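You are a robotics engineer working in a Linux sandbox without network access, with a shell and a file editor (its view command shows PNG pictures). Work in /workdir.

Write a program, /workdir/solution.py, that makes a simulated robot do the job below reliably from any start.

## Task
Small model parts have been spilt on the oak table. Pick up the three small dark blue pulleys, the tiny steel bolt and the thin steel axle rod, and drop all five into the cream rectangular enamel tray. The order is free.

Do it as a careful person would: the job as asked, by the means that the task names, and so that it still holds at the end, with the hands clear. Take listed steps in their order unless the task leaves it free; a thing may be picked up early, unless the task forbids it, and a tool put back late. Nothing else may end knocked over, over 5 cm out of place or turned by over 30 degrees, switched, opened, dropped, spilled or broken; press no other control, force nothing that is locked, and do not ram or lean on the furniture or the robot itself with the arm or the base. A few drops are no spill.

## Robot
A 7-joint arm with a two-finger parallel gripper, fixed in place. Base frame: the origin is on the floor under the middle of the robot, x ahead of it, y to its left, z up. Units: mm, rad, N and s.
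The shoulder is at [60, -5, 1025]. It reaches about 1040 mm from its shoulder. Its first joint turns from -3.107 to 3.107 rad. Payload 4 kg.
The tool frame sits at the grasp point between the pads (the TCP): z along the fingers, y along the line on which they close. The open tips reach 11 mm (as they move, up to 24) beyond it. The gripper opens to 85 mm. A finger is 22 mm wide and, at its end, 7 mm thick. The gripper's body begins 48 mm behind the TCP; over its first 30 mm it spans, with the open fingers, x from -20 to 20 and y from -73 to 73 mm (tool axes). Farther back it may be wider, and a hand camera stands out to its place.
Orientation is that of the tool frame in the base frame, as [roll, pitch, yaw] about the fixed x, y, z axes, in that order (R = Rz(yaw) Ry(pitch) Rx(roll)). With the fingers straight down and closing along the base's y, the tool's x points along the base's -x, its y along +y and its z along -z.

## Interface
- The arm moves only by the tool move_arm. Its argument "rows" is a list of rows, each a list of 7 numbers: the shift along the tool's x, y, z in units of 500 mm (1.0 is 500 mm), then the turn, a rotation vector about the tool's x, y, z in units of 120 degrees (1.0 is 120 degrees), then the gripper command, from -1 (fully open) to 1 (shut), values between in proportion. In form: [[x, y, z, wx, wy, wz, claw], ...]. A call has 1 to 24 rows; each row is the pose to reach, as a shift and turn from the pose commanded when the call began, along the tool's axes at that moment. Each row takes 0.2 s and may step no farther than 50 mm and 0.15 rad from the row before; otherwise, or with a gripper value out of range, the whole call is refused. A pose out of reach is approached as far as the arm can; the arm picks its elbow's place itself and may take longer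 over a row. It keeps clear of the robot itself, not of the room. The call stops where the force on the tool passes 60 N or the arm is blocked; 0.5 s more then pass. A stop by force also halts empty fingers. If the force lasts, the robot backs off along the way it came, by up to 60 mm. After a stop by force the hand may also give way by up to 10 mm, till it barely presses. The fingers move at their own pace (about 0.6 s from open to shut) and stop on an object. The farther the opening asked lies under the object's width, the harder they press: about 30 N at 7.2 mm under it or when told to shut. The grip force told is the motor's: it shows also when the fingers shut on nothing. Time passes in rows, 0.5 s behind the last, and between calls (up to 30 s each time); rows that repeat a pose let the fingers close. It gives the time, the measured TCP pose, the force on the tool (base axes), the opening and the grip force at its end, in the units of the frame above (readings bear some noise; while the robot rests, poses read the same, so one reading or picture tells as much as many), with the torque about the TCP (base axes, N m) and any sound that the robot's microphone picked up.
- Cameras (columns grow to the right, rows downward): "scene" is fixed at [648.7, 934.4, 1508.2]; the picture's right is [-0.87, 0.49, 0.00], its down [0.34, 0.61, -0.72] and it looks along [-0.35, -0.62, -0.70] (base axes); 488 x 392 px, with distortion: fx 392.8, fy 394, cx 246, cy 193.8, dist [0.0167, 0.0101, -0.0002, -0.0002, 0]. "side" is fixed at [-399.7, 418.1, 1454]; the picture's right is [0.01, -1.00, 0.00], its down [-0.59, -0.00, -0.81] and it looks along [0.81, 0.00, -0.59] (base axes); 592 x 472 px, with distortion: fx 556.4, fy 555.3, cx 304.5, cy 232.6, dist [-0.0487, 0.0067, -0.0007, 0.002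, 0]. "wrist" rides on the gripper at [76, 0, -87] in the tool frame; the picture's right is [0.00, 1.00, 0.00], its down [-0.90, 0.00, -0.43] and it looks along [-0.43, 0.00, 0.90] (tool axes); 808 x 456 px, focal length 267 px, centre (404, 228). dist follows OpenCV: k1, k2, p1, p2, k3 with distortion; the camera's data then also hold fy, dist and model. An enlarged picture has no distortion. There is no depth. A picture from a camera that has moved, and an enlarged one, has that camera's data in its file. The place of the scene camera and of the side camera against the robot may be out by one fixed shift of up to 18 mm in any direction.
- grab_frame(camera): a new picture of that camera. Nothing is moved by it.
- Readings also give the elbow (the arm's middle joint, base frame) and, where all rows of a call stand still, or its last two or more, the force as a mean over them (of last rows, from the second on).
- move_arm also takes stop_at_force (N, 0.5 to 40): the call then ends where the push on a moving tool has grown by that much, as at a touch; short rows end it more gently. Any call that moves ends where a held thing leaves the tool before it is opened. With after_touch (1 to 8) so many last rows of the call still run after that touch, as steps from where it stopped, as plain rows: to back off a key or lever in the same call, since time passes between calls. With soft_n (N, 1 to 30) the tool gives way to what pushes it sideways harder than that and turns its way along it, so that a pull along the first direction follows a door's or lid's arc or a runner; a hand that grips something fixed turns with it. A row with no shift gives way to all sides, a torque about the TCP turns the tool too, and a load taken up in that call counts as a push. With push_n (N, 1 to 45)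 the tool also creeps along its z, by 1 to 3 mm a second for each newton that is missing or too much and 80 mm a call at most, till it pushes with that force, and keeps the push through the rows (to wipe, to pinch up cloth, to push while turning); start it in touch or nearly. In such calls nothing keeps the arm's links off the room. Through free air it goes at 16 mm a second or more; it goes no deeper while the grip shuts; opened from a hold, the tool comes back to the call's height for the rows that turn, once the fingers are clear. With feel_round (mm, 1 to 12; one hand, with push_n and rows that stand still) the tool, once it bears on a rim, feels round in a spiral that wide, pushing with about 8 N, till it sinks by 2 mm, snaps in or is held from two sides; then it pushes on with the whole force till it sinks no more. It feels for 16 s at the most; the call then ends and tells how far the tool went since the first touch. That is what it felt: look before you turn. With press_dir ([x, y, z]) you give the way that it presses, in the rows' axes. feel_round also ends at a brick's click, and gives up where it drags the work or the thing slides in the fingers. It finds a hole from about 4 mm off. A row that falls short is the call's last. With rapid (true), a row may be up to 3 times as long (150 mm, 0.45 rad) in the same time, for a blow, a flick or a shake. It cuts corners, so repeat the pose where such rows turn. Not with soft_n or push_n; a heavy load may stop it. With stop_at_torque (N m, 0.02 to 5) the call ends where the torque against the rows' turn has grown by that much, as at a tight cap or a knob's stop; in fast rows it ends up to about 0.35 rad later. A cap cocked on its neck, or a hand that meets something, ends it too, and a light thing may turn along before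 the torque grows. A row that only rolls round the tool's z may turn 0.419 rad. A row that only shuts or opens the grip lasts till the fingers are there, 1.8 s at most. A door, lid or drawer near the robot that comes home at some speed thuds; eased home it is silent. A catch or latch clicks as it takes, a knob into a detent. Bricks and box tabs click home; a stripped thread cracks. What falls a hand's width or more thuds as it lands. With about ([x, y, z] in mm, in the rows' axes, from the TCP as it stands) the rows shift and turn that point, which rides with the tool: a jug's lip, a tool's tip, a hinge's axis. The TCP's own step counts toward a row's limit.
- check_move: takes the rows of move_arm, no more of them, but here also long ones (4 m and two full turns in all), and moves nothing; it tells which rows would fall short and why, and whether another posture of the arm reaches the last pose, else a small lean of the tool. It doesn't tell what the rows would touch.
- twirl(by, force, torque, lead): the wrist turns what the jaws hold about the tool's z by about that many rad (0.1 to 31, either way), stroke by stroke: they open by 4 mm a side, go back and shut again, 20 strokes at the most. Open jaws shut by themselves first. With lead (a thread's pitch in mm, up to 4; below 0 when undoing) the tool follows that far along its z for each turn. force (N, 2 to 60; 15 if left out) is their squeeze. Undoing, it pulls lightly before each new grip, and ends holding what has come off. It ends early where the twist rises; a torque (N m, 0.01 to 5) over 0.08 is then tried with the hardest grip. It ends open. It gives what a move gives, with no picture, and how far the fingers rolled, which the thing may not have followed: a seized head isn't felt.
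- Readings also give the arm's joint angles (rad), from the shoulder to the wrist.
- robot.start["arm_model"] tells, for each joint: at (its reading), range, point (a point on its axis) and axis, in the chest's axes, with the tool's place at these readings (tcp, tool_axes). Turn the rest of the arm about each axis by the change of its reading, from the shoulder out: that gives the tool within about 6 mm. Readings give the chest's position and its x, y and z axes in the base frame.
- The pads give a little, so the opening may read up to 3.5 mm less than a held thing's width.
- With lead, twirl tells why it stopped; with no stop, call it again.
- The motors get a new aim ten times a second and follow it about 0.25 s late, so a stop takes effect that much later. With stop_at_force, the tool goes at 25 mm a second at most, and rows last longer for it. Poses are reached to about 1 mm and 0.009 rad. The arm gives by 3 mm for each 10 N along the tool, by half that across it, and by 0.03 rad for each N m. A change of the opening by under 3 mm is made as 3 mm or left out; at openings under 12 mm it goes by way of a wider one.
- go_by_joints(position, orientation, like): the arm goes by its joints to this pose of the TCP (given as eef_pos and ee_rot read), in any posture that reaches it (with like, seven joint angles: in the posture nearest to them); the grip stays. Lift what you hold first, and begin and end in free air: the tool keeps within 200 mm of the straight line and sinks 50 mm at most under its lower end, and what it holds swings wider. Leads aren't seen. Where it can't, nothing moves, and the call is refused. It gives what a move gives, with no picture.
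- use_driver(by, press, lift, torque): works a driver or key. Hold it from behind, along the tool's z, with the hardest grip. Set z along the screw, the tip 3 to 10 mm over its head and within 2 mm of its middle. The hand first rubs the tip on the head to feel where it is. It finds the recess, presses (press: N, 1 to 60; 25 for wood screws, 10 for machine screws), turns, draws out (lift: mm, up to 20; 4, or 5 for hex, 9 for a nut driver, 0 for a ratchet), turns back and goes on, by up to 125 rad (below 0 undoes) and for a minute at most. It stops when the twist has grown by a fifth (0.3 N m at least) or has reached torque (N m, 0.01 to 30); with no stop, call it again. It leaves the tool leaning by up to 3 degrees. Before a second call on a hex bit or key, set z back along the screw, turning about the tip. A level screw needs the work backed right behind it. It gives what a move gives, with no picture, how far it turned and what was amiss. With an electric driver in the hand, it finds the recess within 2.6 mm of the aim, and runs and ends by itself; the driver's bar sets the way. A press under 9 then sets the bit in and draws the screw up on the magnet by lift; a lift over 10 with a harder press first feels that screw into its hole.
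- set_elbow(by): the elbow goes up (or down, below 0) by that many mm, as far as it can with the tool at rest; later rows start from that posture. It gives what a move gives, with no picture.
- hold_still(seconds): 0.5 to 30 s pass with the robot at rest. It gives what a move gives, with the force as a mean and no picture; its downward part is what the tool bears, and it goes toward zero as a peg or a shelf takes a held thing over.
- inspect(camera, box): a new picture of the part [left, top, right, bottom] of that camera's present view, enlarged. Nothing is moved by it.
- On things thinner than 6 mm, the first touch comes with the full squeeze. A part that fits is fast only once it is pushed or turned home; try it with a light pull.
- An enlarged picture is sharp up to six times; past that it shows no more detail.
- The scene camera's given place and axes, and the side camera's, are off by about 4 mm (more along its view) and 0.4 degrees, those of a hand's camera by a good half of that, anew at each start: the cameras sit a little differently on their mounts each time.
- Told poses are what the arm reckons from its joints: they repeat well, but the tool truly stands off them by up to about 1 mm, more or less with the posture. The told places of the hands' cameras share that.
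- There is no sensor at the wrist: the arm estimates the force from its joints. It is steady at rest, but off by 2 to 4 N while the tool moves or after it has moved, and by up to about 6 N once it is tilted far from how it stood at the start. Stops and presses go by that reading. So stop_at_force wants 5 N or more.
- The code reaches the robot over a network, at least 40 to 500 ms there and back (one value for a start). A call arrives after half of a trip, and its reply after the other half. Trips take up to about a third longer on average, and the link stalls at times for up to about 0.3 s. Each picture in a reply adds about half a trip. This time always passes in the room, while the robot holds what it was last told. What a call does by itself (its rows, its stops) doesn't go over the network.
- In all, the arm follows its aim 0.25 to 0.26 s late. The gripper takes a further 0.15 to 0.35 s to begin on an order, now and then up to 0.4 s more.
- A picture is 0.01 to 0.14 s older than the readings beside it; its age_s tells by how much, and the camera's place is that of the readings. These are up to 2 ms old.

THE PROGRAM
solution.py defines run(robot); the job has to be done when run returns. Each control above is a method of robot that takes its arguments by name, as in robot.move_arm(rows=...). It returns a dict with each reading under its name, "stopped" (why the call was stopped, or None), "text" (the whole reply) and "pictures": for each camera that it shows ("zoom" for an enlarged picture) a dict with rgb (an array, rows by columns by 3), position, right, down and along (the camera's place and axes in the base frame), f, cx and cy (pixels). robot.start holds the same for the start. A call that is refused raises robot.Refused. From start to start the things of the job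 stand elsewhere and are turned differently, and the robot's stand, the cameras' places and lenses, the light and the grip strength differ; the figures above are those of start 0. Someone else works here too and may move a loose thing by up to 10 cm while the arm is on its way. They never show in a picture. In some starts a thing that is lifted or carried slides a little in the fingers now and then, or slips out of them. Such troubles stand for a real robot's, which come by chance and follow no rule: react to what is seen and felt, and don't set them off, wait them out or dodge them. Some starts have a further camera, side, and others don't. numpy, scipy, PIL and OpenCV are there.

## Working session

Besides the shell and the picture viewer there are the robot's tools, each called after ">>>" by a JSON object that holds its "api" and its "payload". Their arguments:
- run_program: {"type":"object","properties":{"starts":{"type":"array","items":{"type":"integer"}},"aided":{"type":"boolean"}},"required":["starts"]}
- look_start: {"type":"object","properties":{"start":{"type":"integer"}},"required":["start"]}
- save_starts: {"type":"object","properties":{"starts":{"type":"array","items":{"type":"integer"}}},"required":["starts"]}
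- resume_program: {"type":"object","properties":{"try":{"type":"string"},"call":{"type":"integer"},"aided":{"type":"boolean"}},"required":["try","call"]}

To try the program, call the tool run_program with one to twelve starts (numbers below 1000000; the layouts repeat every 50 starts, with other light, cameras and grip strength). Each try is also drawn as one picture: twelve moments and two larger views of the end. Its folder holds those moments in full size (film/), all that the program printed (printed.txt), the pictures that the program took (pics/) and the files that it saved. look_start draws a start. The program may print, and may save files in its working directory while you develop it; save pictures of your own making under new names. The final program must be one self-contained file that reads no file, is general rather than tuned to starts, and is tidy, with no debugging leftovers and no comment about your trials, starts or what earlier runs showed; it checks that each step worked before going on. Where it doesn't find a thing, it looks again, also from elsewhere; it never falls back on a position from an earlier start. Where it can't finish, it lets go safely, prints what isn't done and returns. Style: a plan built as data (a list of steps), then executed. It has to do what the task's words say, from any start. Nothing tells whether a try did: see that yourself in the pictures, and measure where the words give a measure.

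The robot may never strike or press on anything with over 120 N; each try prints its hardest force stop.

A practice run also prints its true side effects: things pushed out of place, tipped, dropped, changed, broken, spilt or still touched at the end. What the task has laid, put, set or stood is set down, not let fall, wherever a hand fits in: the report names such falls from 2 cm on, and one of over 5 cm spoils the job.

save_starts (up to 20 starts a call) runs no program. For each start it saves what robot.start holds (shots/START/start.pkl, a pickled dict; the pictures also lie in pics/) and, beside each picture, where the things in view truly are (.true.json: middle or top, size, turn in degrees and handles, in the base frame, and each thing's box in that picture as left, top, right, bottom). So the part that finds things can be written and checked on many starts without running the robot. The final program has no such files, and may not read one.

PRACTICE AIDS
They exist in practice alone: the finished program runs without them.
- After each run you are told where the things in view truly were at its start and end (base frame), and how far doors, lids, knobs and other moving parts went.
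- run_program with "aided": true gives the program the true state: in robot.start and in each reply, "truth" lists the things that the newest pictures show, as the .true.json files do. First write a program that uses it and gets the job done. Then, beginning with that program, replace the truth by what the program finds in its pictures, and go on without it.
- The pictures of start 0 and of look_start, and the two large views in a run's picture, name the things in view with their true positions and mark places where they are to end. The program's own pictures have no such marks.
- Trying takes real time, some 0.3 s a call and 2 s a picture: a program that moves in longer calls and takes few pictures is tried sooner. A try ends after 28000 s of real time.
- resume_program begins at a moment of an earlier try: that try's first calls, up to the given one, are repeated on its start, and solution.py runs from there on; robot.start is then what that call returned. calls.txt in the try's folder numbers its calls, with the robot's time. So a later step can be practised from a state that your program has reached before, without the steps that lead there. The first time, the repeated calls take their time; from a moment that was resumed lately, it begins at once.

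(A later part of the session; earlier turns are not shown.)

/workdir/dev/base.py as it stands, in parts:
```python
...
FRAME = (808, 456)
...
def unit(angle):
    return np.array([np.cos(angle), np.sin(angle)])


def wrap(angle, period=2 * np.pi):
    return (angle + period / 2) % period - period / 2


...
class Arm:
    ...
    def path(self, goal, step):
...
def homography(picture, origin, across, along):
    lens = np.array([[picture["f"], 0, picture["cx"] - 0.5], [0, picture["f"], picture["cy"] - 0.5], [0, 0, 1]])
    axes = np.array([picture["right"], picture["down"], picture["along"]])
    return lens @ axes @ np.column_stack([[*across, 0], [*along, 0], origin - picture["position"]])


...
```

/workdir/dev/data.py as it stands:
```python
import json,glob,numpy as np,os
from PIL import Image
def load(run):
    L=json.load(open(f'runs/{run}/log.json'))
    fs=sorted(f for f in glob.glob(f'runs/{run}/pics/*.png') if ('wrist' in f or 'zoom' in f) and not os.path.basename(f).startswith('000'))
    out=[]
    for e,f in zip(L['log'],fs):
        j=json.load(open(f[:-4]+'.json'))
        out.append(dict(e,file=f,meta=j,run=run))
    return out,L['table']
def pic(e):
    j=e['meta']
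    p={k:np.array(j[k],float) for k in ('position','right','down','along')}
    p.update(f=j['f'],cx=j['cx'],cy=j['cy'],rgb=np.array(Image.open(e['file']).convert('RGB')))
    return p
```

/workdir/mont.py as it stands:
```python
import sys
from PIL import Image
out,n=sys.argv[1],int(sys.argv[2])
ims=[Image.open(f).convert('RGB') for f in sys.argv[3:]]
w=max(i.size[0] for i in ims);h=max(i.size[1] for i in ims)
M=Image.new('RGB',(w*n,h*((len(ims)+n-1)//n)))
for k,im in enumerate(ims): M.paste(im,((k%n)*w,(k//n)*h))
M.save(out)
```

View /workdir/v/a.png

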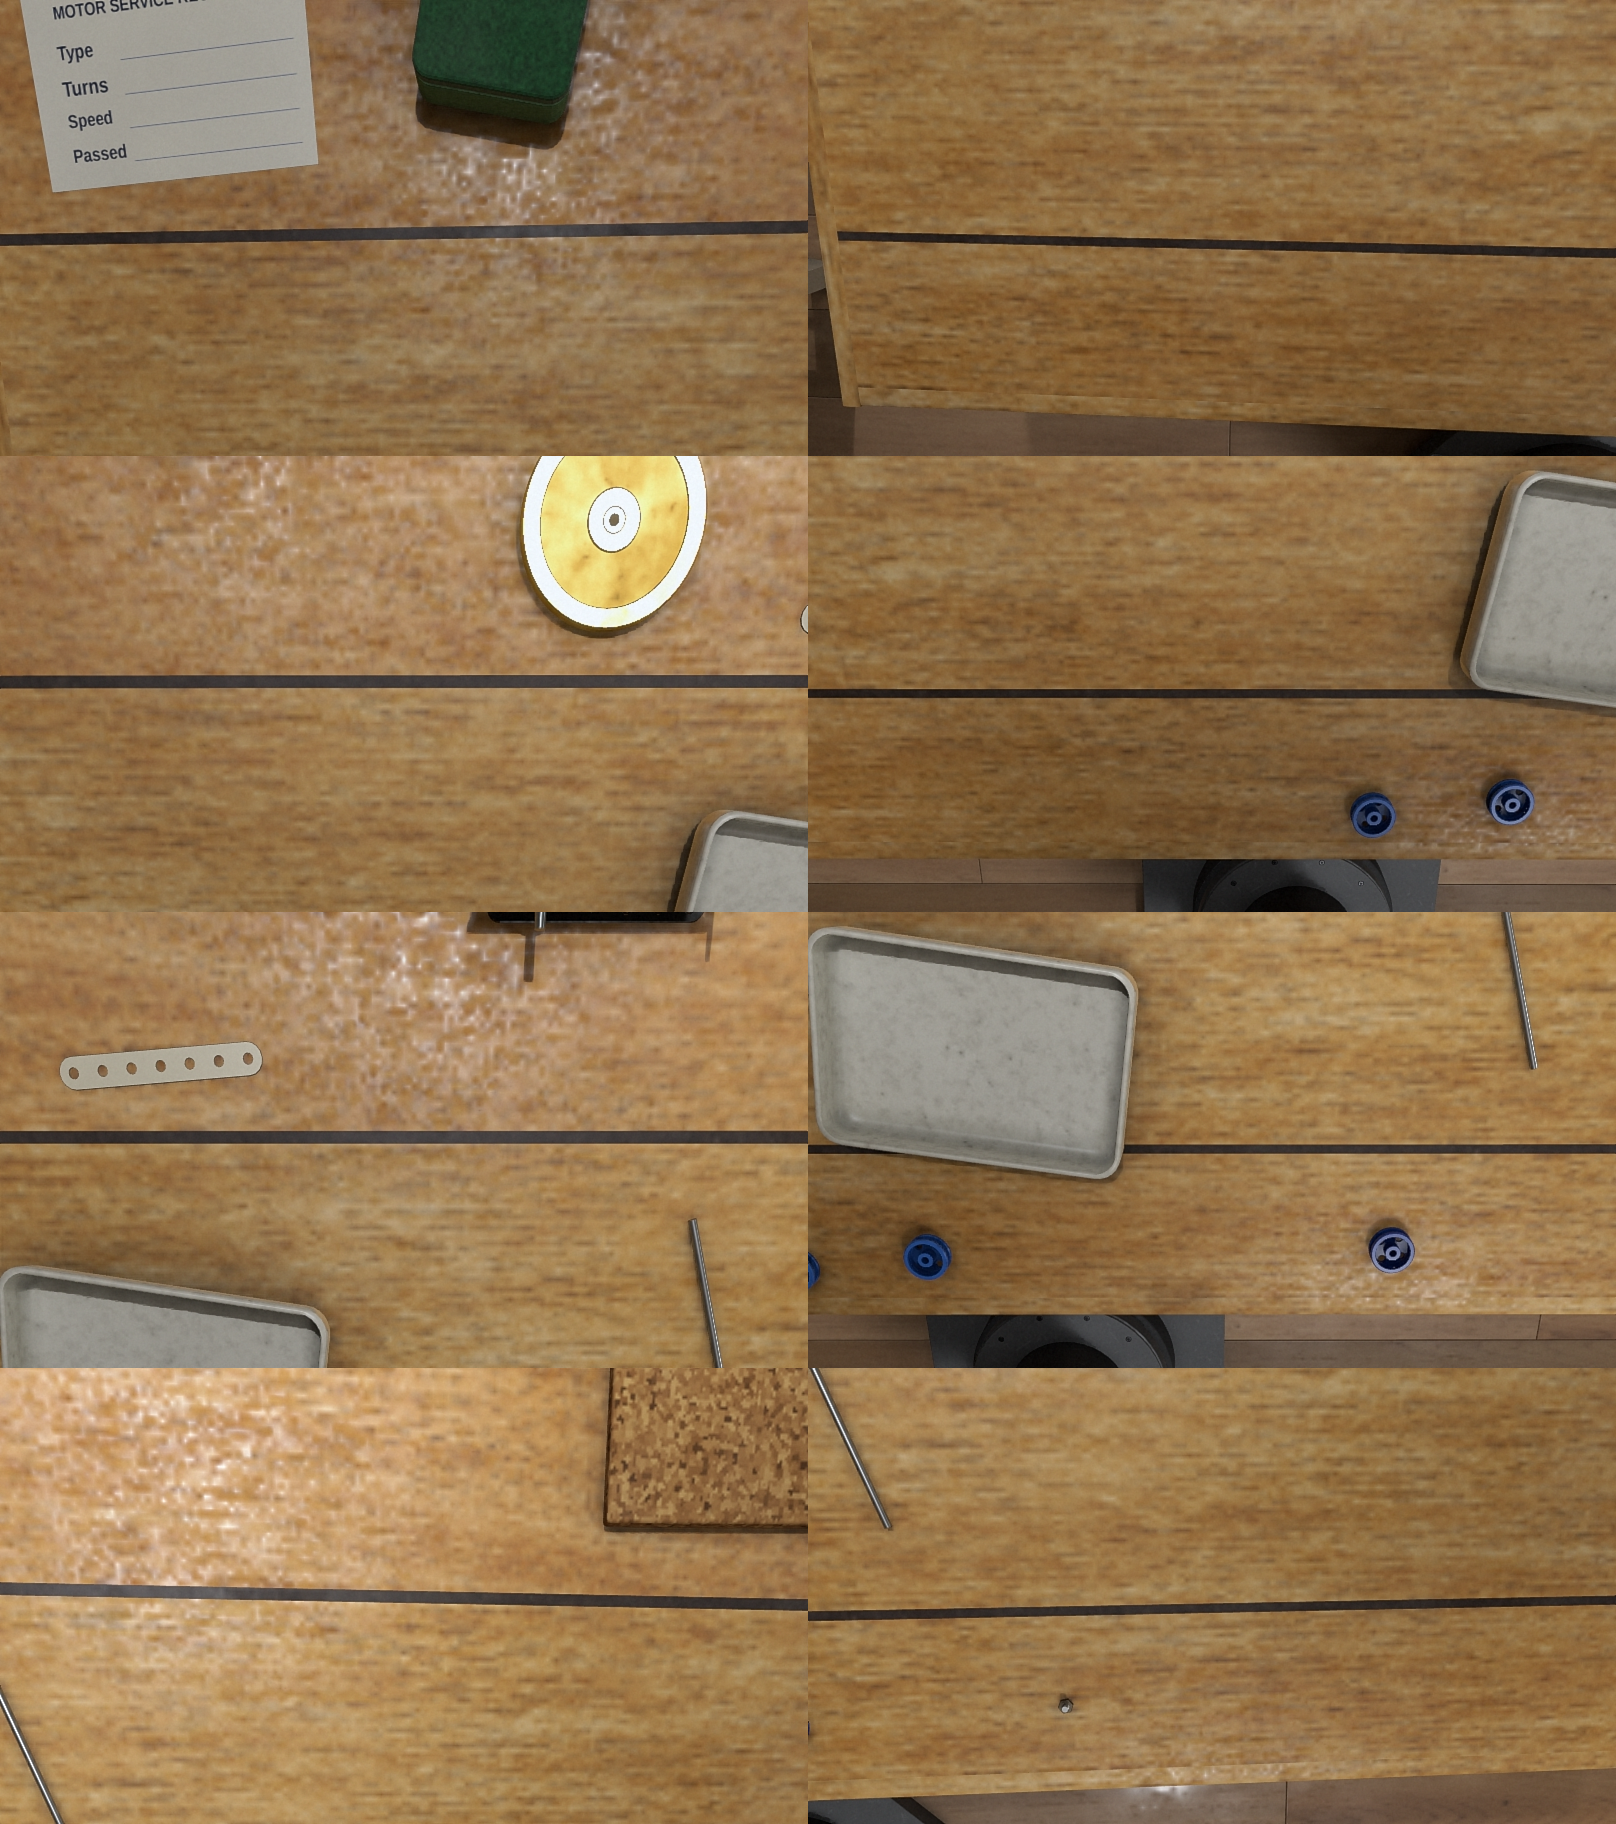

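```bash
cd /workdir; cat > dev/see.py <<'E'
from scipy import ndimage

SCALE = 2.0


class Table(namedtuple("Table", "height angle edge")):
    @property
    def along(self):
        return unit(self.angle - np.pi / 2)

    @property
    def inward(self):
        return unit(self.angle)


class View:
    def __init__(self, pictures, table, middle, half):
        self.table, self.eye = table, pictures[0]["position"]
        self.basis = np.array([table.along, -table.inward]) / SCALE
        size = (2 * SCALE * np.array(half)).astype(int)
        self.origin = middle - size / 2 @ self.basis
        total, weight = np.zeros((size[1], size[0], 3), np.float32), np.zeros(size[::-1], np.float32)
        rows = np.arange(FRAME[1])[:, None] + np.zeros(FRAME[0])
        for picture in pictures:
            warp = homography(picture, np.array([*self.origin, table.height]), *self.basis)
            free = ((rows - picture["cy"]) / picture["f"] < 0.07).astype(np.uint8)
            margin = cv2.distanceTransform(np.pad(free, 1), cv2.DIST_L1, 3)[1:-1, 1:-1]
            rgb, margin = (cv2.warpPerspective(layer, warp, tuple(size), flags=cv2.INTER_LINEAR | cv2.WARP_INVERSE_MAP)
                           for layer in (picture["rgb"].astype(np.float32), np.maximum(margin - 1, 0)))
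            shared = (margin > 0) & (weight > 0)
            if shared.any():
                rgb *= (total[shared] / weight[shared, None]).mean(axis=0) / rgb[shared].mean(axis=0)
            total += rgb * margin[..., None]
            weight += margin
        self.seen = weight > 0
        self.rgb = total / np.maximum(weight, 1e-6)[..., None]

    def pixel(self, point, height=0.0):
        lift = 1 - height / (self.eye[2] - self.table.height)
        return (self.eye[:2] + (point - self.eye[:2]) / lift - self.origin) @ self.basis.T * SCALE ** 2

    def point(self, pixel, height=0.0):
        lift = 1 - height / (self.eye[2] - self.table.height)
        return self.eye[:2] + (self.origin + pixel @ self.basis - self.eye[:2]) * lift
E
cat > dev/views.py <<'E'
import sys,os,glob; sys.path.insert(0,'/workdir/dev')
from data import *
exec(open('/workdir/dev/base.py').read()); exec(open('/workdir/dev/see.py').read())
RUNS=[os.path.basename(os.path.dirname(f)) for f in sorted(glob.glob('/workdir/runs/*/log.json')) if '004_' not in f]
def groups(runs=None):
    for run in runs or RUNS:
        E,t=load(run); i=0
        while i<len(E):
            e=E[i]; n=2 if e['tag'].startswith(('tile','lost')) else 1
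            g=E[i:i+n]; i+=n
            if e['tag']=='overview' or len(g)<n: continue
            truth={}
            for x in g:
                for k in x['truth']: truth[(k['name'],tuple(k['centre']))]=k
            yield dict(run=run,tag=e['tag'],g=g,truth=list(truth.values()),table=t,id=run+'/'+os.path.basename(e['file'])[:3])
def view(G,exact=False):
    e=G['g'][0]; t=Table(*G['table']); ps=[pic(x) for x in G['g']]
    if exact or G['tag']!='tile': t=t._replace(height=760.)
    p=ps[0]
    if G['tag'].startswith('carry'):
        c=np.array([k for k in G['truth'] if 'tray' in k['name']][0]['centre'][:2]) if any('tray' in k['name'] for k in G['truth']) else p['position'][:2]
        return View(ps,t,c,(200,200))
    c=np.array(e['centre']) if 'centre' in e else p['position'][:2]
    return View(ps,t,c,(260,260) if len(ps)==2 else (160,160))
E
cat > dev/t1.py <<'E'
from views import *
kind=sys.argv[1]; R=int(sys.argv[2]); Z=int(sys.argv[3]); ims=[]
for G in groups():
    ts=[k for k in G['truth'] if kind in k['name']]
    if not ts or G['tag'].startswith('carry'): continue
    v=view(G)
    for k in ts:
        x,y=v.pixel(np.array(k['centre'][:2]),k['centre'][2]-760).round().astype(int)
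        if min(x,y)<R or x>v.rgb.shape[1]-R or y>v.rgb.shape[0]-R or not v.seen[y,x]: continue
        im=cv2.resize(v.rgb[y-R:y+R,x-R:x+R].clip(0,255).astype(np.uint8),None,fx=Z,fy=Z,interpolation=cv2.INTER_CUBIC)
        cv2.putText(im,G['id'].replace('start','')[1:]+G['tag'][:2],(1,10),0,0.35,(255,255,255))
        ims.append(im)
n=1600//ims[0].shape[1]
print(len(ims))
ims=ims[:n*(1400//ims[0].shape[0])]
ims+=[ims[0]*0]*(-len(ims)%n)
Image.fromarray(np.vstack([np.hstack(ims[i:i+n]) for i in range(0,len(ims),n)])).save('/workdir/v/a.png')
E
python3 dev/t1.py bolt 20 3
```

```text
65
```

View /workdir/v/a.png

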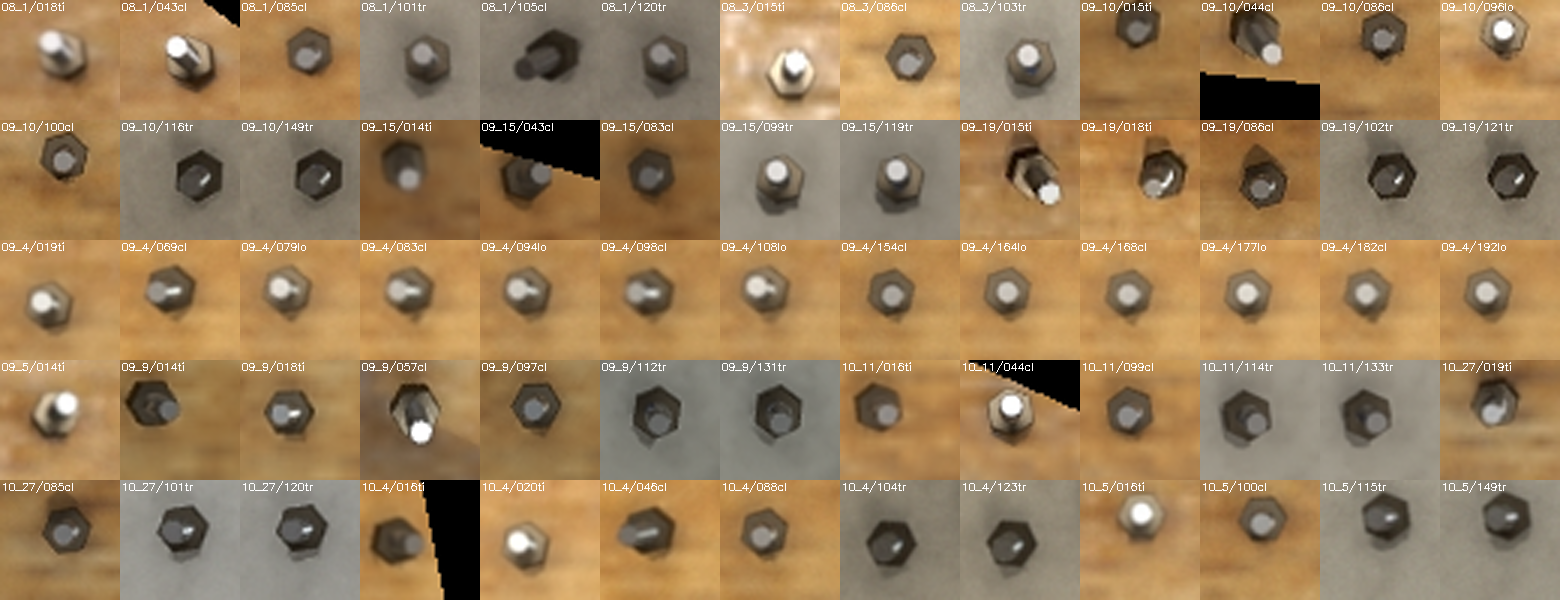

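```bash
cd /workdir; python3 dev/t1.py axle 100 1; cp v/a.png v/b.png; python3 dev/t1.py pulley 40 1
```

```text
49
242
```

View /workdir/v/b.png

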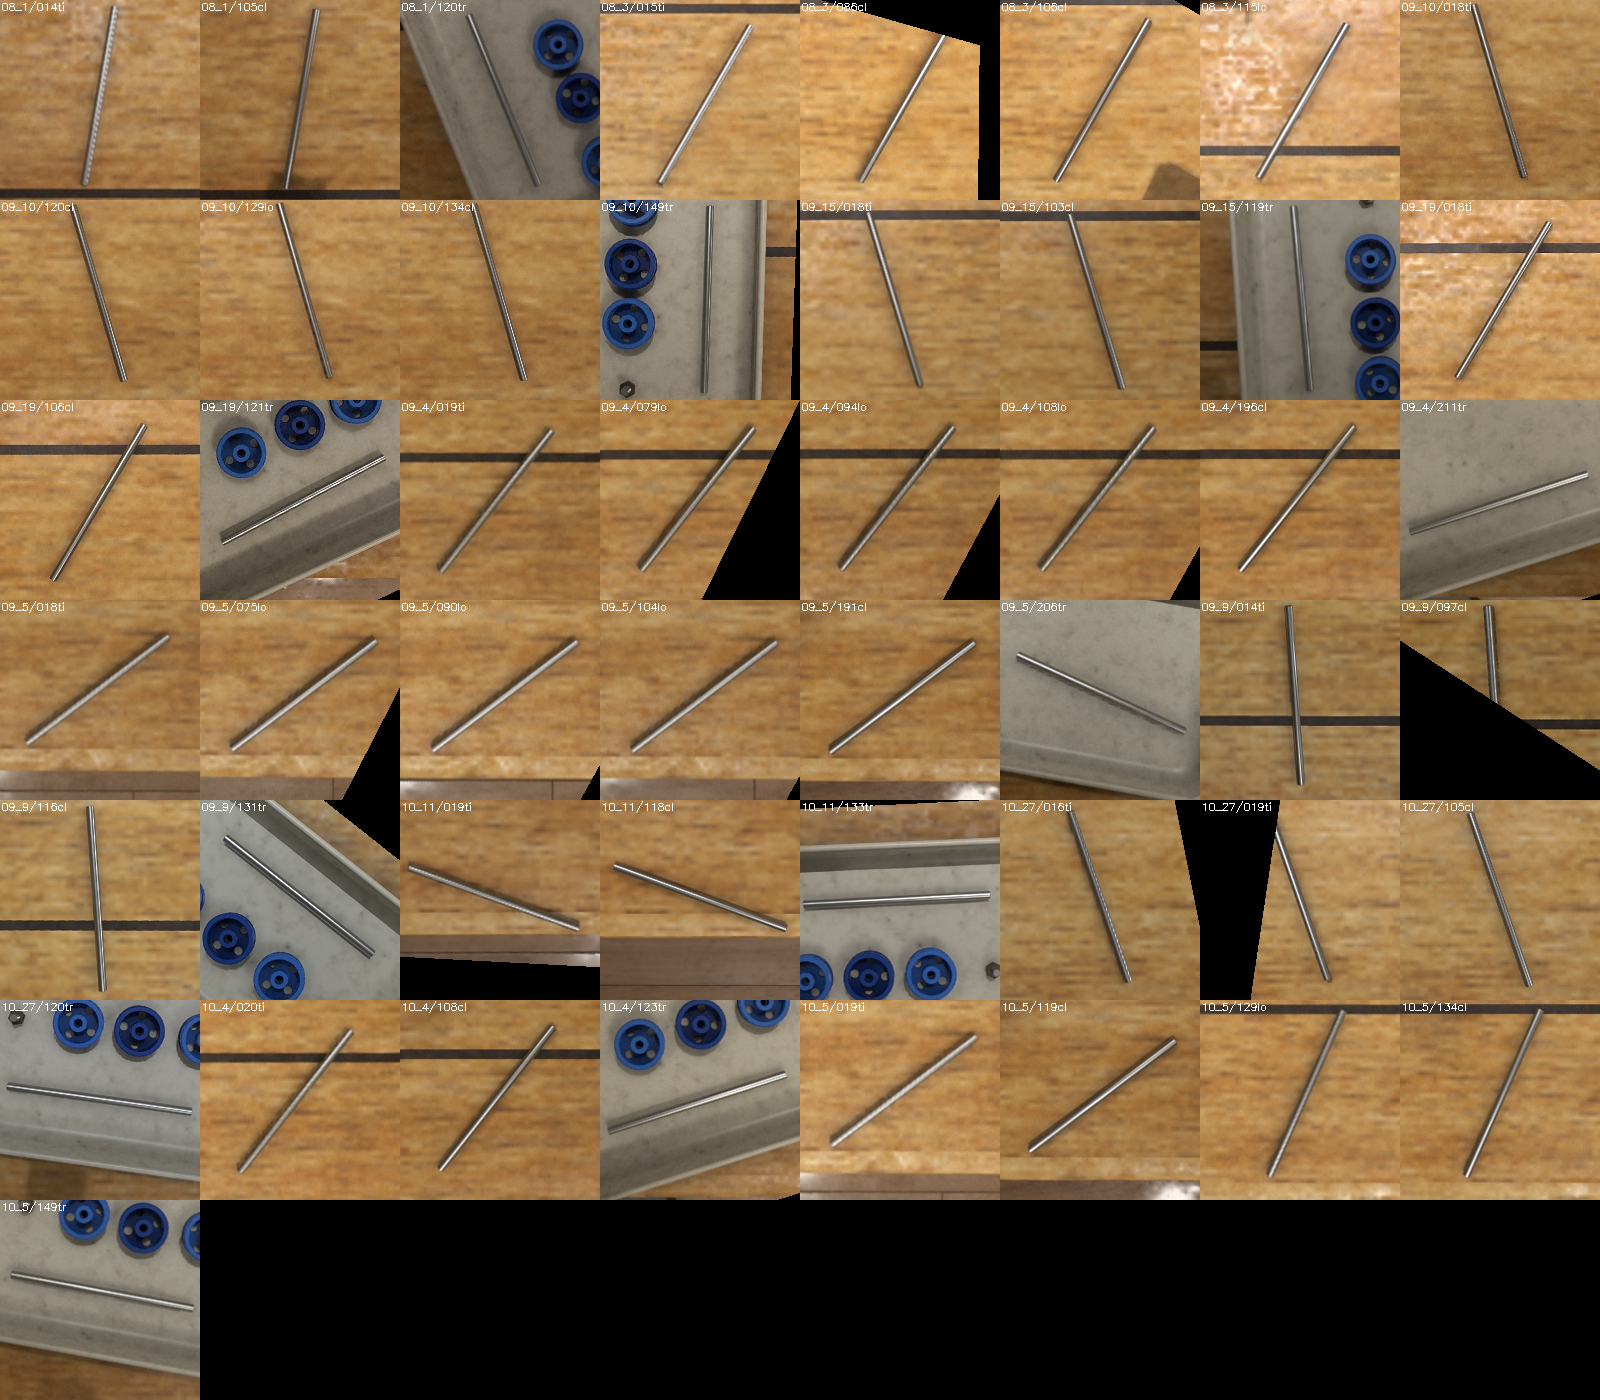

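View /workdir/v/a.png

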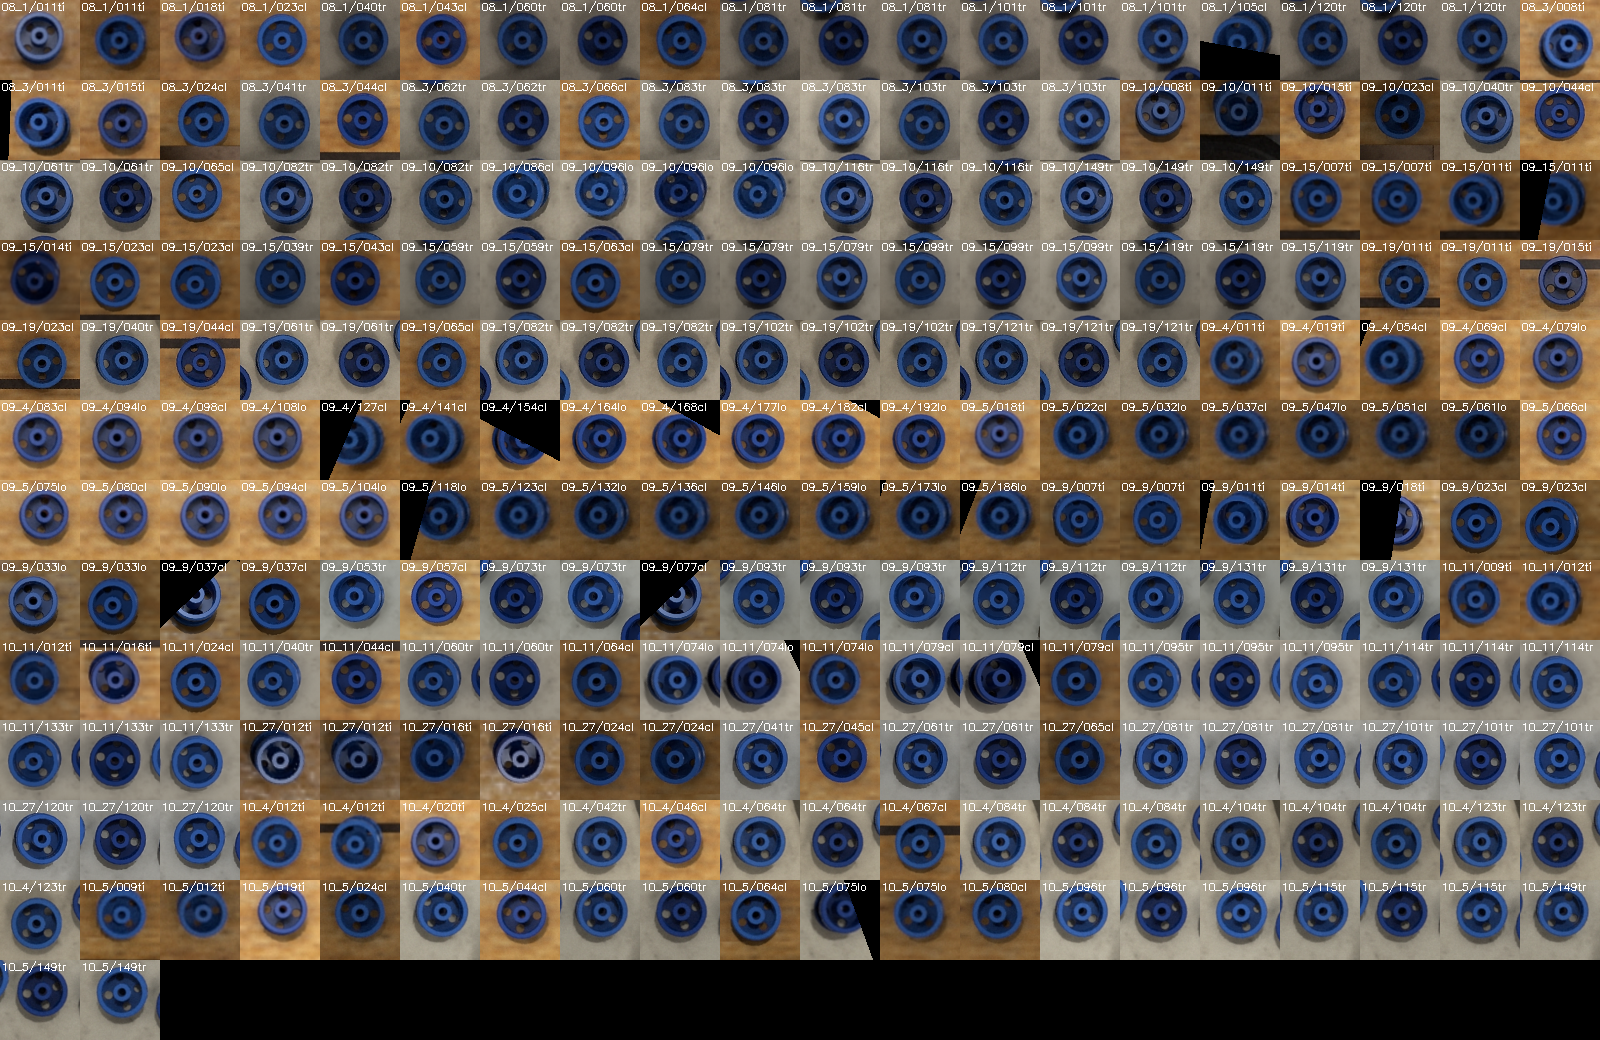

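```bash
cd /workdir; cat > dev/see.py <<'E'
from scipy import ndimage

SCALE = 2.0
SIZES = {"pulley": (24.0, 24.0, 10.0), "bolt": (8.0, 8.0, 5.0), "axle": (90.0, 4.0, 4.0), "tray": (150.0, 100.0, 25.0)}

Thing = namedtuple("Thing", "kind point angle score")


class Table(namedtuple("Table", "height angle edge")):
    @property
    def along(self):
        return unit(self.angle - np.pi / 2)

    @property
    def inward(self):
        return unit(self.angle)


def ring(inner, outer):
    span = np.arange(-int(outer * SCALE), int(outer * SCALE) + 1) / SCALE
    radius = np.hypot(span, span[:, None])
    kernel = ((radius >= inner) & (radius <= outer)).astype(np.float32)
    return kernel / kernel.sum()


def peaks(score, least, apart):
    score = score.copy()
    while score.max() > least:
        row, col = np.unravel_index(score.argmax(), score.shape)
        yield np.array([col, row], float), float(score[row, col])
        cv2.circle(score, (int(col), int(row)), int(apart * SCALE), 0, -1)


def running_median(layer, length):
    step = max(1, int(length * SCALE / 15))
    coarse = cv2.resize(layer, (layer.shape[1] // step, layer.shape[0]), interpolation=cv2.INTER_AREA)
    return cv2.resize(ndimage.median_filter(coarse, (1, 15, 1), mode="mirror"), layer.shape[1::-1])


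class View:
    def __init__(self, pictures, table, middle, half):
        self.table, self.eye = table, pictures[0]["position"]
        self.basis = np.array([table.along, -table.inward]) / SCALE
        size = int(2 * SCALE * half)
        self.origin = middle - size / 2 * self.basis.sum(axis=0)
        total, weight = np.zeros((size, size, 3), np.float32), np.zeros((size, size), np.float32)
        rows = np.arange(FRAME[1])[:, None] + np.zeros(FRAME[0])
        for picture in pictures:
            warp = homography(picture, np.array([*self.origin, table.height]), *self.basis)
            free = ((rows - picture["cy"]) / picture["f"] < 0.07).astype(np.uint8)
            margin = cv2.distanceTransform(np.pad(free, 1), cv2.DIST_L1, 3)[1:-1, 1:-1]
            rgb, margin = (cv2.warpPerspective(layer, warp, (size, size), flags=cv2.INTER_LINEAR | cv2.WARP_INVERSE_MAP)
                           for layer in (picture["rgb"].astype(np.float32), np.maximum(margin - 1, 0)))
            shared = (margin > 0) & (weight > 0)
            if shared.any():
                rgb *= (total[shared] / weight[shared, None]).mean(axis=0) / rgb[shared].mean(axis=0)
            total += rgb * margin[..., None]
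            weight += margin
        self.seen = weight > 0
        nearest = ndimage.distance_transform_edt(~self.seen, return_distances=False, return_indices=True)
        self.rgb = (total / np.maximum(weight, 1e-6)[..., None])[tuple(nearest)]
        self.colour = self.tone(self.rgb)

    @staticmethod
    def tone(rgb):
        logs = np.log(rgb.astype(np.float32) + 12)
        return np.dstack([logs[..., 0] - logs[..., 2], logs.mean(axis=2)])

    def pixel(self, point, height=0.0):
        lift = 1 - height / (self.eye[2] - self.table.height)
        return (self.eye[:2] + (point - self.eye[:2]) / lift - self.origin) @ self.basis.T * SCALE ** 2

    def point(self, pixel, height=0.0):
        lift = 1 - height / (self.eye[2] - self.table.height)
        return self.eye[:2] + (self.origin + pixel @ self.basis - self.eye[:2]) * lift

    def sample(self, layer, points, height=0.0):
        pixels = self.pixel(points, height)
        return ndimage.map_coordinates(layer, [pixels[..., 1], pixels[..., 0]], order=0, mode="nearest")

    def whole(self, radius):
        return cv2.distanceTransform(np.pad(self.seen.astype(np.uint8), 1), cv2.DIST_L2, 3)[1:-1, 1:-1] > radius * SCALE

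    def pulleys(self, least=0.35):
        blue = np.clip((-self.colour[..., 0] - 0.1) / 0.15, 0, 1)
        score = cv2.filter2D(blue, -1, ring(0, 12)) - cv2.filter2D(blue, -1, ring(13, 17))
        return [Thing("pulley", self.point(pixel, 5), 0.0, value) for pixel, value in peaks(score * self.whole(11), least, 18)]

    def bolts(self, least=0.15):
        change = self.colour - running_median(self.colour, 30)
        odd = np.hypot(np.minimum(change[..., 0], 0), np.minimum(change[..., 1], 0))
        odd = np.minimum(odd, 0.6)
        score = cv2.filter2D(odd, -1, ring(0, 3.5)) - 2 * cv2.filter2D(odd, -1, ring(7, 11))
        return [Thing("bolt", self.point(pixel, 3), 0.0, value) for pixel, value in peaks(score * self.whole(9), least, 10)]
E
sed -i 's/(200,200))/200)/; s/(260,260) if len(ps)==2 else (160,160))/260 if len(ps)==2 else 160)/' dev/views.py
cat > dev/t2.py <<'E'
from views import *
import time,pickle
kind=sys.argv[1]; least=float(sys.argv[2]); R=int(sys.argv[3]); T=[];F=[];err=[]
def crop(v,p,txt,h=3):
    x,y=v.pixel(p,h).round().astype(int)
    im=np.pad(v.rgb*v.seen[...,None],((2*R,2*R),(2*R,2*R),(0,0)))[y+R:y+3*R,x+R:x+3*R]
    if im.shape[:2]!=(2*R,2*R): im=np.zeros((2*R,2*R,3))
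    im=cv2.resize(im.clip(0,255).astype(np.uint8),(160,160),interpolation=cv2.INTER_CUBIC)
    for i,s in enumerate(txt): cv2.putText(im,s,(1,10+12*i),0,0.4,(255,255,255))
    return im
t0=time.time()
for G in groups(sys.argv[4:]):
    if G['tag'].startswith('carry')and kind!='tray': continue
    if G['run'] in('009_start4','009_start5') and G['tag']!='tile': continue
    v=view(G); found=getattr(v,kind+'s')(least)
    ts=[k for k in G['truth'] if kind in k['name']]; name=G['id'].replace('start','')[1:]+G['tag'][:2]
    for k in ts:
        c=np.array(k['centre'][:2]); 
        m=[f for f in found if np.linalg.norm(f.point-c)<(7 if kind in('bolt','pulley') else 12)]
        pts=[c] if kind!='axle' else [c+s*45*unit(np.radians(k['yaw']+90)) for s in (-1,1)]
        full=all(v.sample(v.whole(dict(pulley=14,bolt=12,axle=6,tray=60)[kind]),np.array(pts)))
        if m:
            found=[f for f in found if f is not m[0]]
            err.append((G['tag'][:4],np.linalg.norm(m[0].point-c),abs(np.degrees(wrap(m[0].angle-np.radians(k['yaw']+90*(kind=='axle')),np.pi))),name))
        if full: T.append((m[0].score if m else 0,crop(v,c,[name,'T %.2f'%(m[0].score if m else 0)])))
    for f in found:
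        if f.point@v.table.inward>v.table.edge+3 and np.linalg.norm(f.point-[60,0])<900: F.append((-f.score,crop(v,f.point,[name,'F %.2f'%f.score])))
T.sort(key=lambda x:x[0]); F.sort(key=lambda x:x[0])
print(len(T),np.round([t[0] for t in T[:30]],2),'\n',len(F),np.round([-f[0] for f in F[:30]],2),time.time()-t0)
for tag in set(e[0] for e in err):
    x=[e for e in err if e[0]==tag]; print(tag,len(x),'err mean %.1f'%np.mean([e[1] for e in x]),'worst %.1f %s'%max((e[1],e[3]) for e in x),'angle %.1f %s'%max((e[2],e[3]) for e in x))
z=np.zeros((160,160,3),np.uint8)
ims=([t[1] for t in T[:20]]+[z]*20)[:20]+([f[1] for f in F[:20]]+[z]*20)[:20]
Image.fromarray(np.vstack([np.hstack(ims[i:i+10]) for i in range(0,40,10)])).save('/workdir/v/%s.png'%kind)
E
(python3 dev/t2.py pulley 0.15 60 > /tmp/p.txt &  python3 dev/t2.py bolt 0.03 40; wait; cat /tmp/p.txt)
```

```text
48 [0.23 0.34 0.38 0.39 0.39 0.4  0.4  0.41 0.43 0.44 0.44 0.44 0.44 0.45
 0.46 0.47 0.48 0.48 0.48 0.48 0.48 0.48 0.49 0.49 0.49 0.49 0.49 0.49
 0.49 0.49] 
 5148 [0.43 0.42 0.41 0.41 0.39 0.38 0.37 0.36 0.35 0.35 0.35 0.35 0.35 0.35
 0.35 0.34 0.34 0.34 0.34 0.34 0.34 0.34 0.34 0.34 0.34 0.34 0.34 0.34
 0.34 0.34] 106.18071341514587
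tray 19 err mean 1.9 worst 3.8 10_5/115tr angle 77.0 09_10/149tr
lost 1 err mean 3.7 worst 3.7 09_10/096lo angle 90.0 09_10/096lo
tile 15 err mean 3.5 worst 6.6 10_4/016ti angle 90.0 09_19/018ti
clos 17 err mean 2.4 worst 5.8 09_10/044cl angle 90.0 09_19/086cl
201 [0.77 0.79 0.8  0.81 0.82 0.82 0.82 0.82 0.83 0.83 0.84 0.84 0.84 0.84
 0.84 0.84 0.85 0.85 0.85 0.85 0.85 0.85 0.85 0.85 0.86 0.86 0.86 0.86
 0.86 0.86] 
 8 [0.31 0.24 0.23 0.23 0.23 0.19 0.17 0.16] 46.776171922683716
clos 39 err mean 2.3 worst 5.3 08_1/105cl angle 89.0 10_27/024cl
tray 117 err mean 2.1 worst 4.9 10_5/149tr angle 88.0 08_1/120tr
lost 10 err mean 3.4 worst 4.6 10_5/075lo angle 83.0 10_5/075lo
tile 38 err mean 2.9 worst 6.0 09_10/011ti angle 89.0 10_27/016ti
```

View /workdir/v/bolt.png

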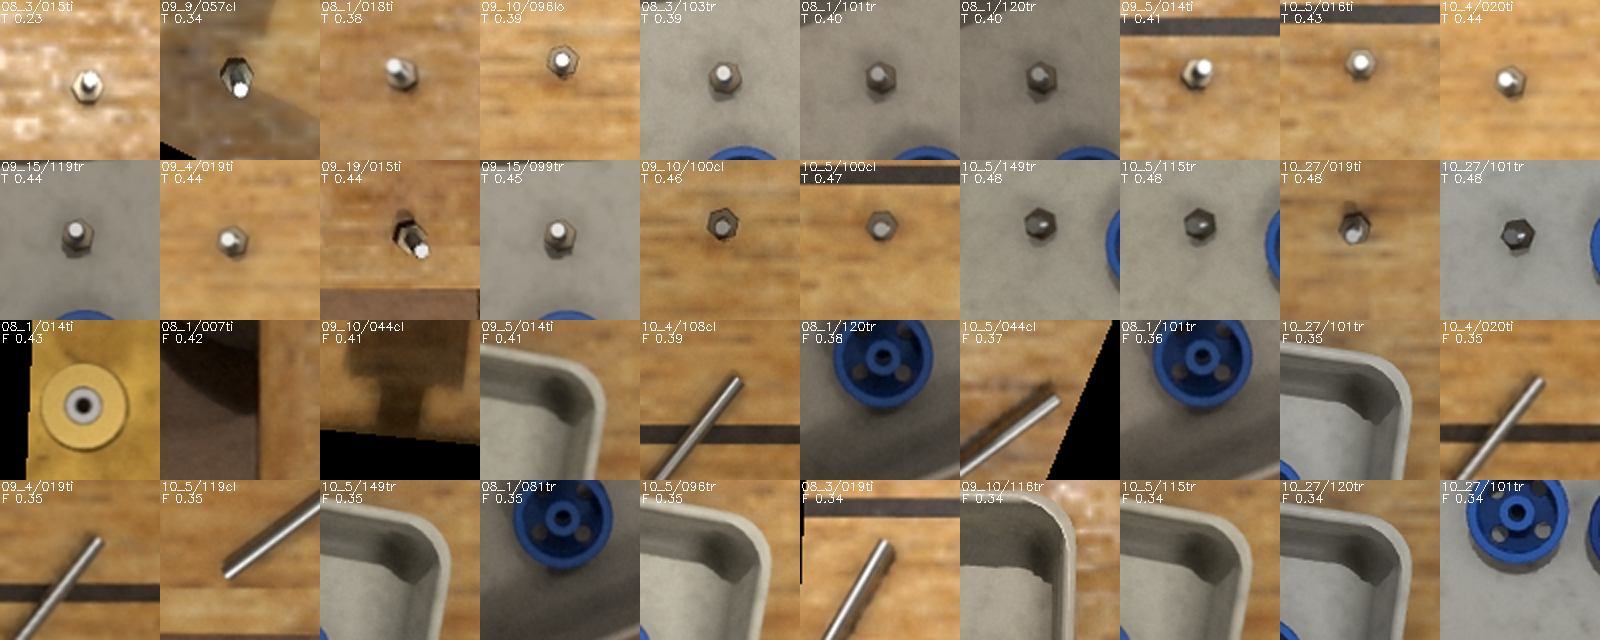

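```bash
cd /workdir; python3 - <<'E'
s=open('dev/see.py').read()
i=s.index('    def bolts')
s=s[:i]+'''    def centred(self, layer, pixel, radius):
        span = np.arange(-int(radius * SCALE), int(radius * SCALE) + 1)
        for _ in range(3):
            patch = cv2.getRectSubPix(layer, (len(span), len(span)), tuple(pixel)) * ring(0, radius)
            pixel = pixel + np.array([patch.sum(axis=0) @ span, patch.sum(axis=1) @ span]) / patch.sum()
        return pixel

    def bolts(self, least=0.15):
        change = self.colour - running_median(self.colour, 30)
        greyer, darker = np.maximum(-change[..., 0], 0), np.maximum(-change[..., 1], 0)
        odd = np.minimum(np.hypot(greyer, darker), 0.6)
        around = cv2.GaussianBlur(np.minimum(np.linalg.norm(change, axis=2), 0.6), (0, 0), SCALE)
        around = cv2.dilate(around, (ring(7.5, 10.5) > 0).astype(np.uint8))
        score = (cv2.filter2D(odd, -1, ring(0, 3.5)) - around) * self.whole(10)
        return [Thing("bolt", self.point(self.centred(odd ** 2, pixel, 6), 3), 0.0, value)
                for pixel, value in peaks(score, least, 10)]

    def axles(self, least=0.15):
        change = self.colour - self.tone(cv2.medianBlur(self.rgb.clip(0, 255).astype(np.uint8), int(20 * SCALE) | 1))
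        change -= running_median(change, 300)
        odd = np.minimum(np.linalg.norm(change, axis=2), 0.5) * self.seen
        small = cv2.resize(odd, None, fx=1 / SCALE, fy=1 / SCALE, interpolation=cv2.INTER_AREA)
        found = []
        middle = (np.array(small.shape) - 1) / 2
        for degrees in np.arange(0, 180, 2.0):
            turn = cv2.getRotationMatrix2D(tuple(middle), degrees, 1)
            turned = cv2.warpAffine(small, turn, small.shape)
            piece = cv2.blur(turned, (25, 3))
            ridge = piece - np.maximum(np.roll(piece, 5, 0), np.roll(piece, -5, 0))
            line = np.minimum(ridge, np.minimum(np.roll(ridge, 28, 1), np.roll(ridge, -28, 1)))
            score = line - 0.7 * np.maximum(0, np.maximum(np.roll(ridge, 62, 1), np.roll(ridge, -62, 1)))
            row, col = np.unravel_index(score.argmax(), score.shape)
            pixel = (cv2.invertAffineTransform(turn) @ [col, row, 1] + 0.5) * SCALE - 0.5
            way = unit(np.radians(degrees)) @ self.basis
            found.append(Thing("axle", self.point(pixel, 2), np.arctan2(way[1], way[0]), float(score[row, col])))
        return distinct([f for f in found if f.score > least], 40)


def distinct(things, apart):
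    kept = []
    for thing in sorted(things, key=lambda thing: -thing.score):
        if all(np.linalg.norm(thing.point - other.point) > apart for other in kept):
            kept.append(thing)
    return kept
'''
open('dev/see.py','w').write(s)
E
(python3 dev/t2.py axle 0.03 120 > /tmp/p.txt &  python3 dev/t2.py bolt 0.03 40; wait; cat /tmp/p.txt); python3 mont.py v/a.png 1 v/bolt.png v/axle.png
```

```text
48 [0.08 0.09 0.14 0.17 0.18 0.19 0.19 0.24 0.24 0.24 0.24 0.26 0.28 0.28
 0.29 0.31 0.31 0.33 0.34 0.35 0.38 0.39 0.39 0.4  0.4  0.4  0.4  0.41
 0.41 0.41] 
 120 [0.28 0.25 0.25 0.24 0.24 0.18 0.18 0.17 0.17 0.17 0.16 0.16 0.16 0.16
 0.16 0.15 0.15 0.14 0.13 0.13 0.13 0.13 0.12 0.12 0.12 0.12 0.12 0.12
 0.11 0.11] 60.34651255607605
clos 15 err mean 2.2 worst 4.2 09_10/086cl angle 90.0 09_19/086cl
tile 14 err mean 3.3 worst 6.2 09_10/015ti angle 90.0 09_19/018ti
tray 19 err mean 1.7 worst 3.6 10_5/149tr angle 77.0 09_10/149tr
lost 1 err mean 3.9 worst 3.9 09_10/096lo angle 90.0 09_10/096lo
36 [0.   0.   0.21 0.22 0.25 0.26 0.26 0.3  0.32 0.32 0.33 0.34 0.36 0.36
 0.36 0.36 0.37 0.37 0.37 0.37 0.37 0.38 0.38 0.38 0.39 0.39 0.39 0.39
 0.39 0.39] 
 929 [0.43 0.38 0.38 0.38 0.37 0.36 0.36 0.35 0.35 0.35 0.35 0.35 0.34 0.34
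 0.34 0.34 0.34 0.34 0.33 0.33 0.33 0.33 0.33 0.33 0.33 0.33 0.33 0.33
 0.33 0.32] 103.4199287891388
lost 3 err mean 3.2 worst 3.7 10_5/129lo angle 0.5 10_5/129lo
tray 7 err mean 2.9 worst 5.4 10_5/149tr angle 2.0 10_4/123tr
tile 13 err mean 5.1 worst 9.5 10_5/019ti angle 1.5 10_5/019ti
clos 14 err mean 4.0 worst 9.9 10_4/046cl angle 1.2 09_19/106cl
```

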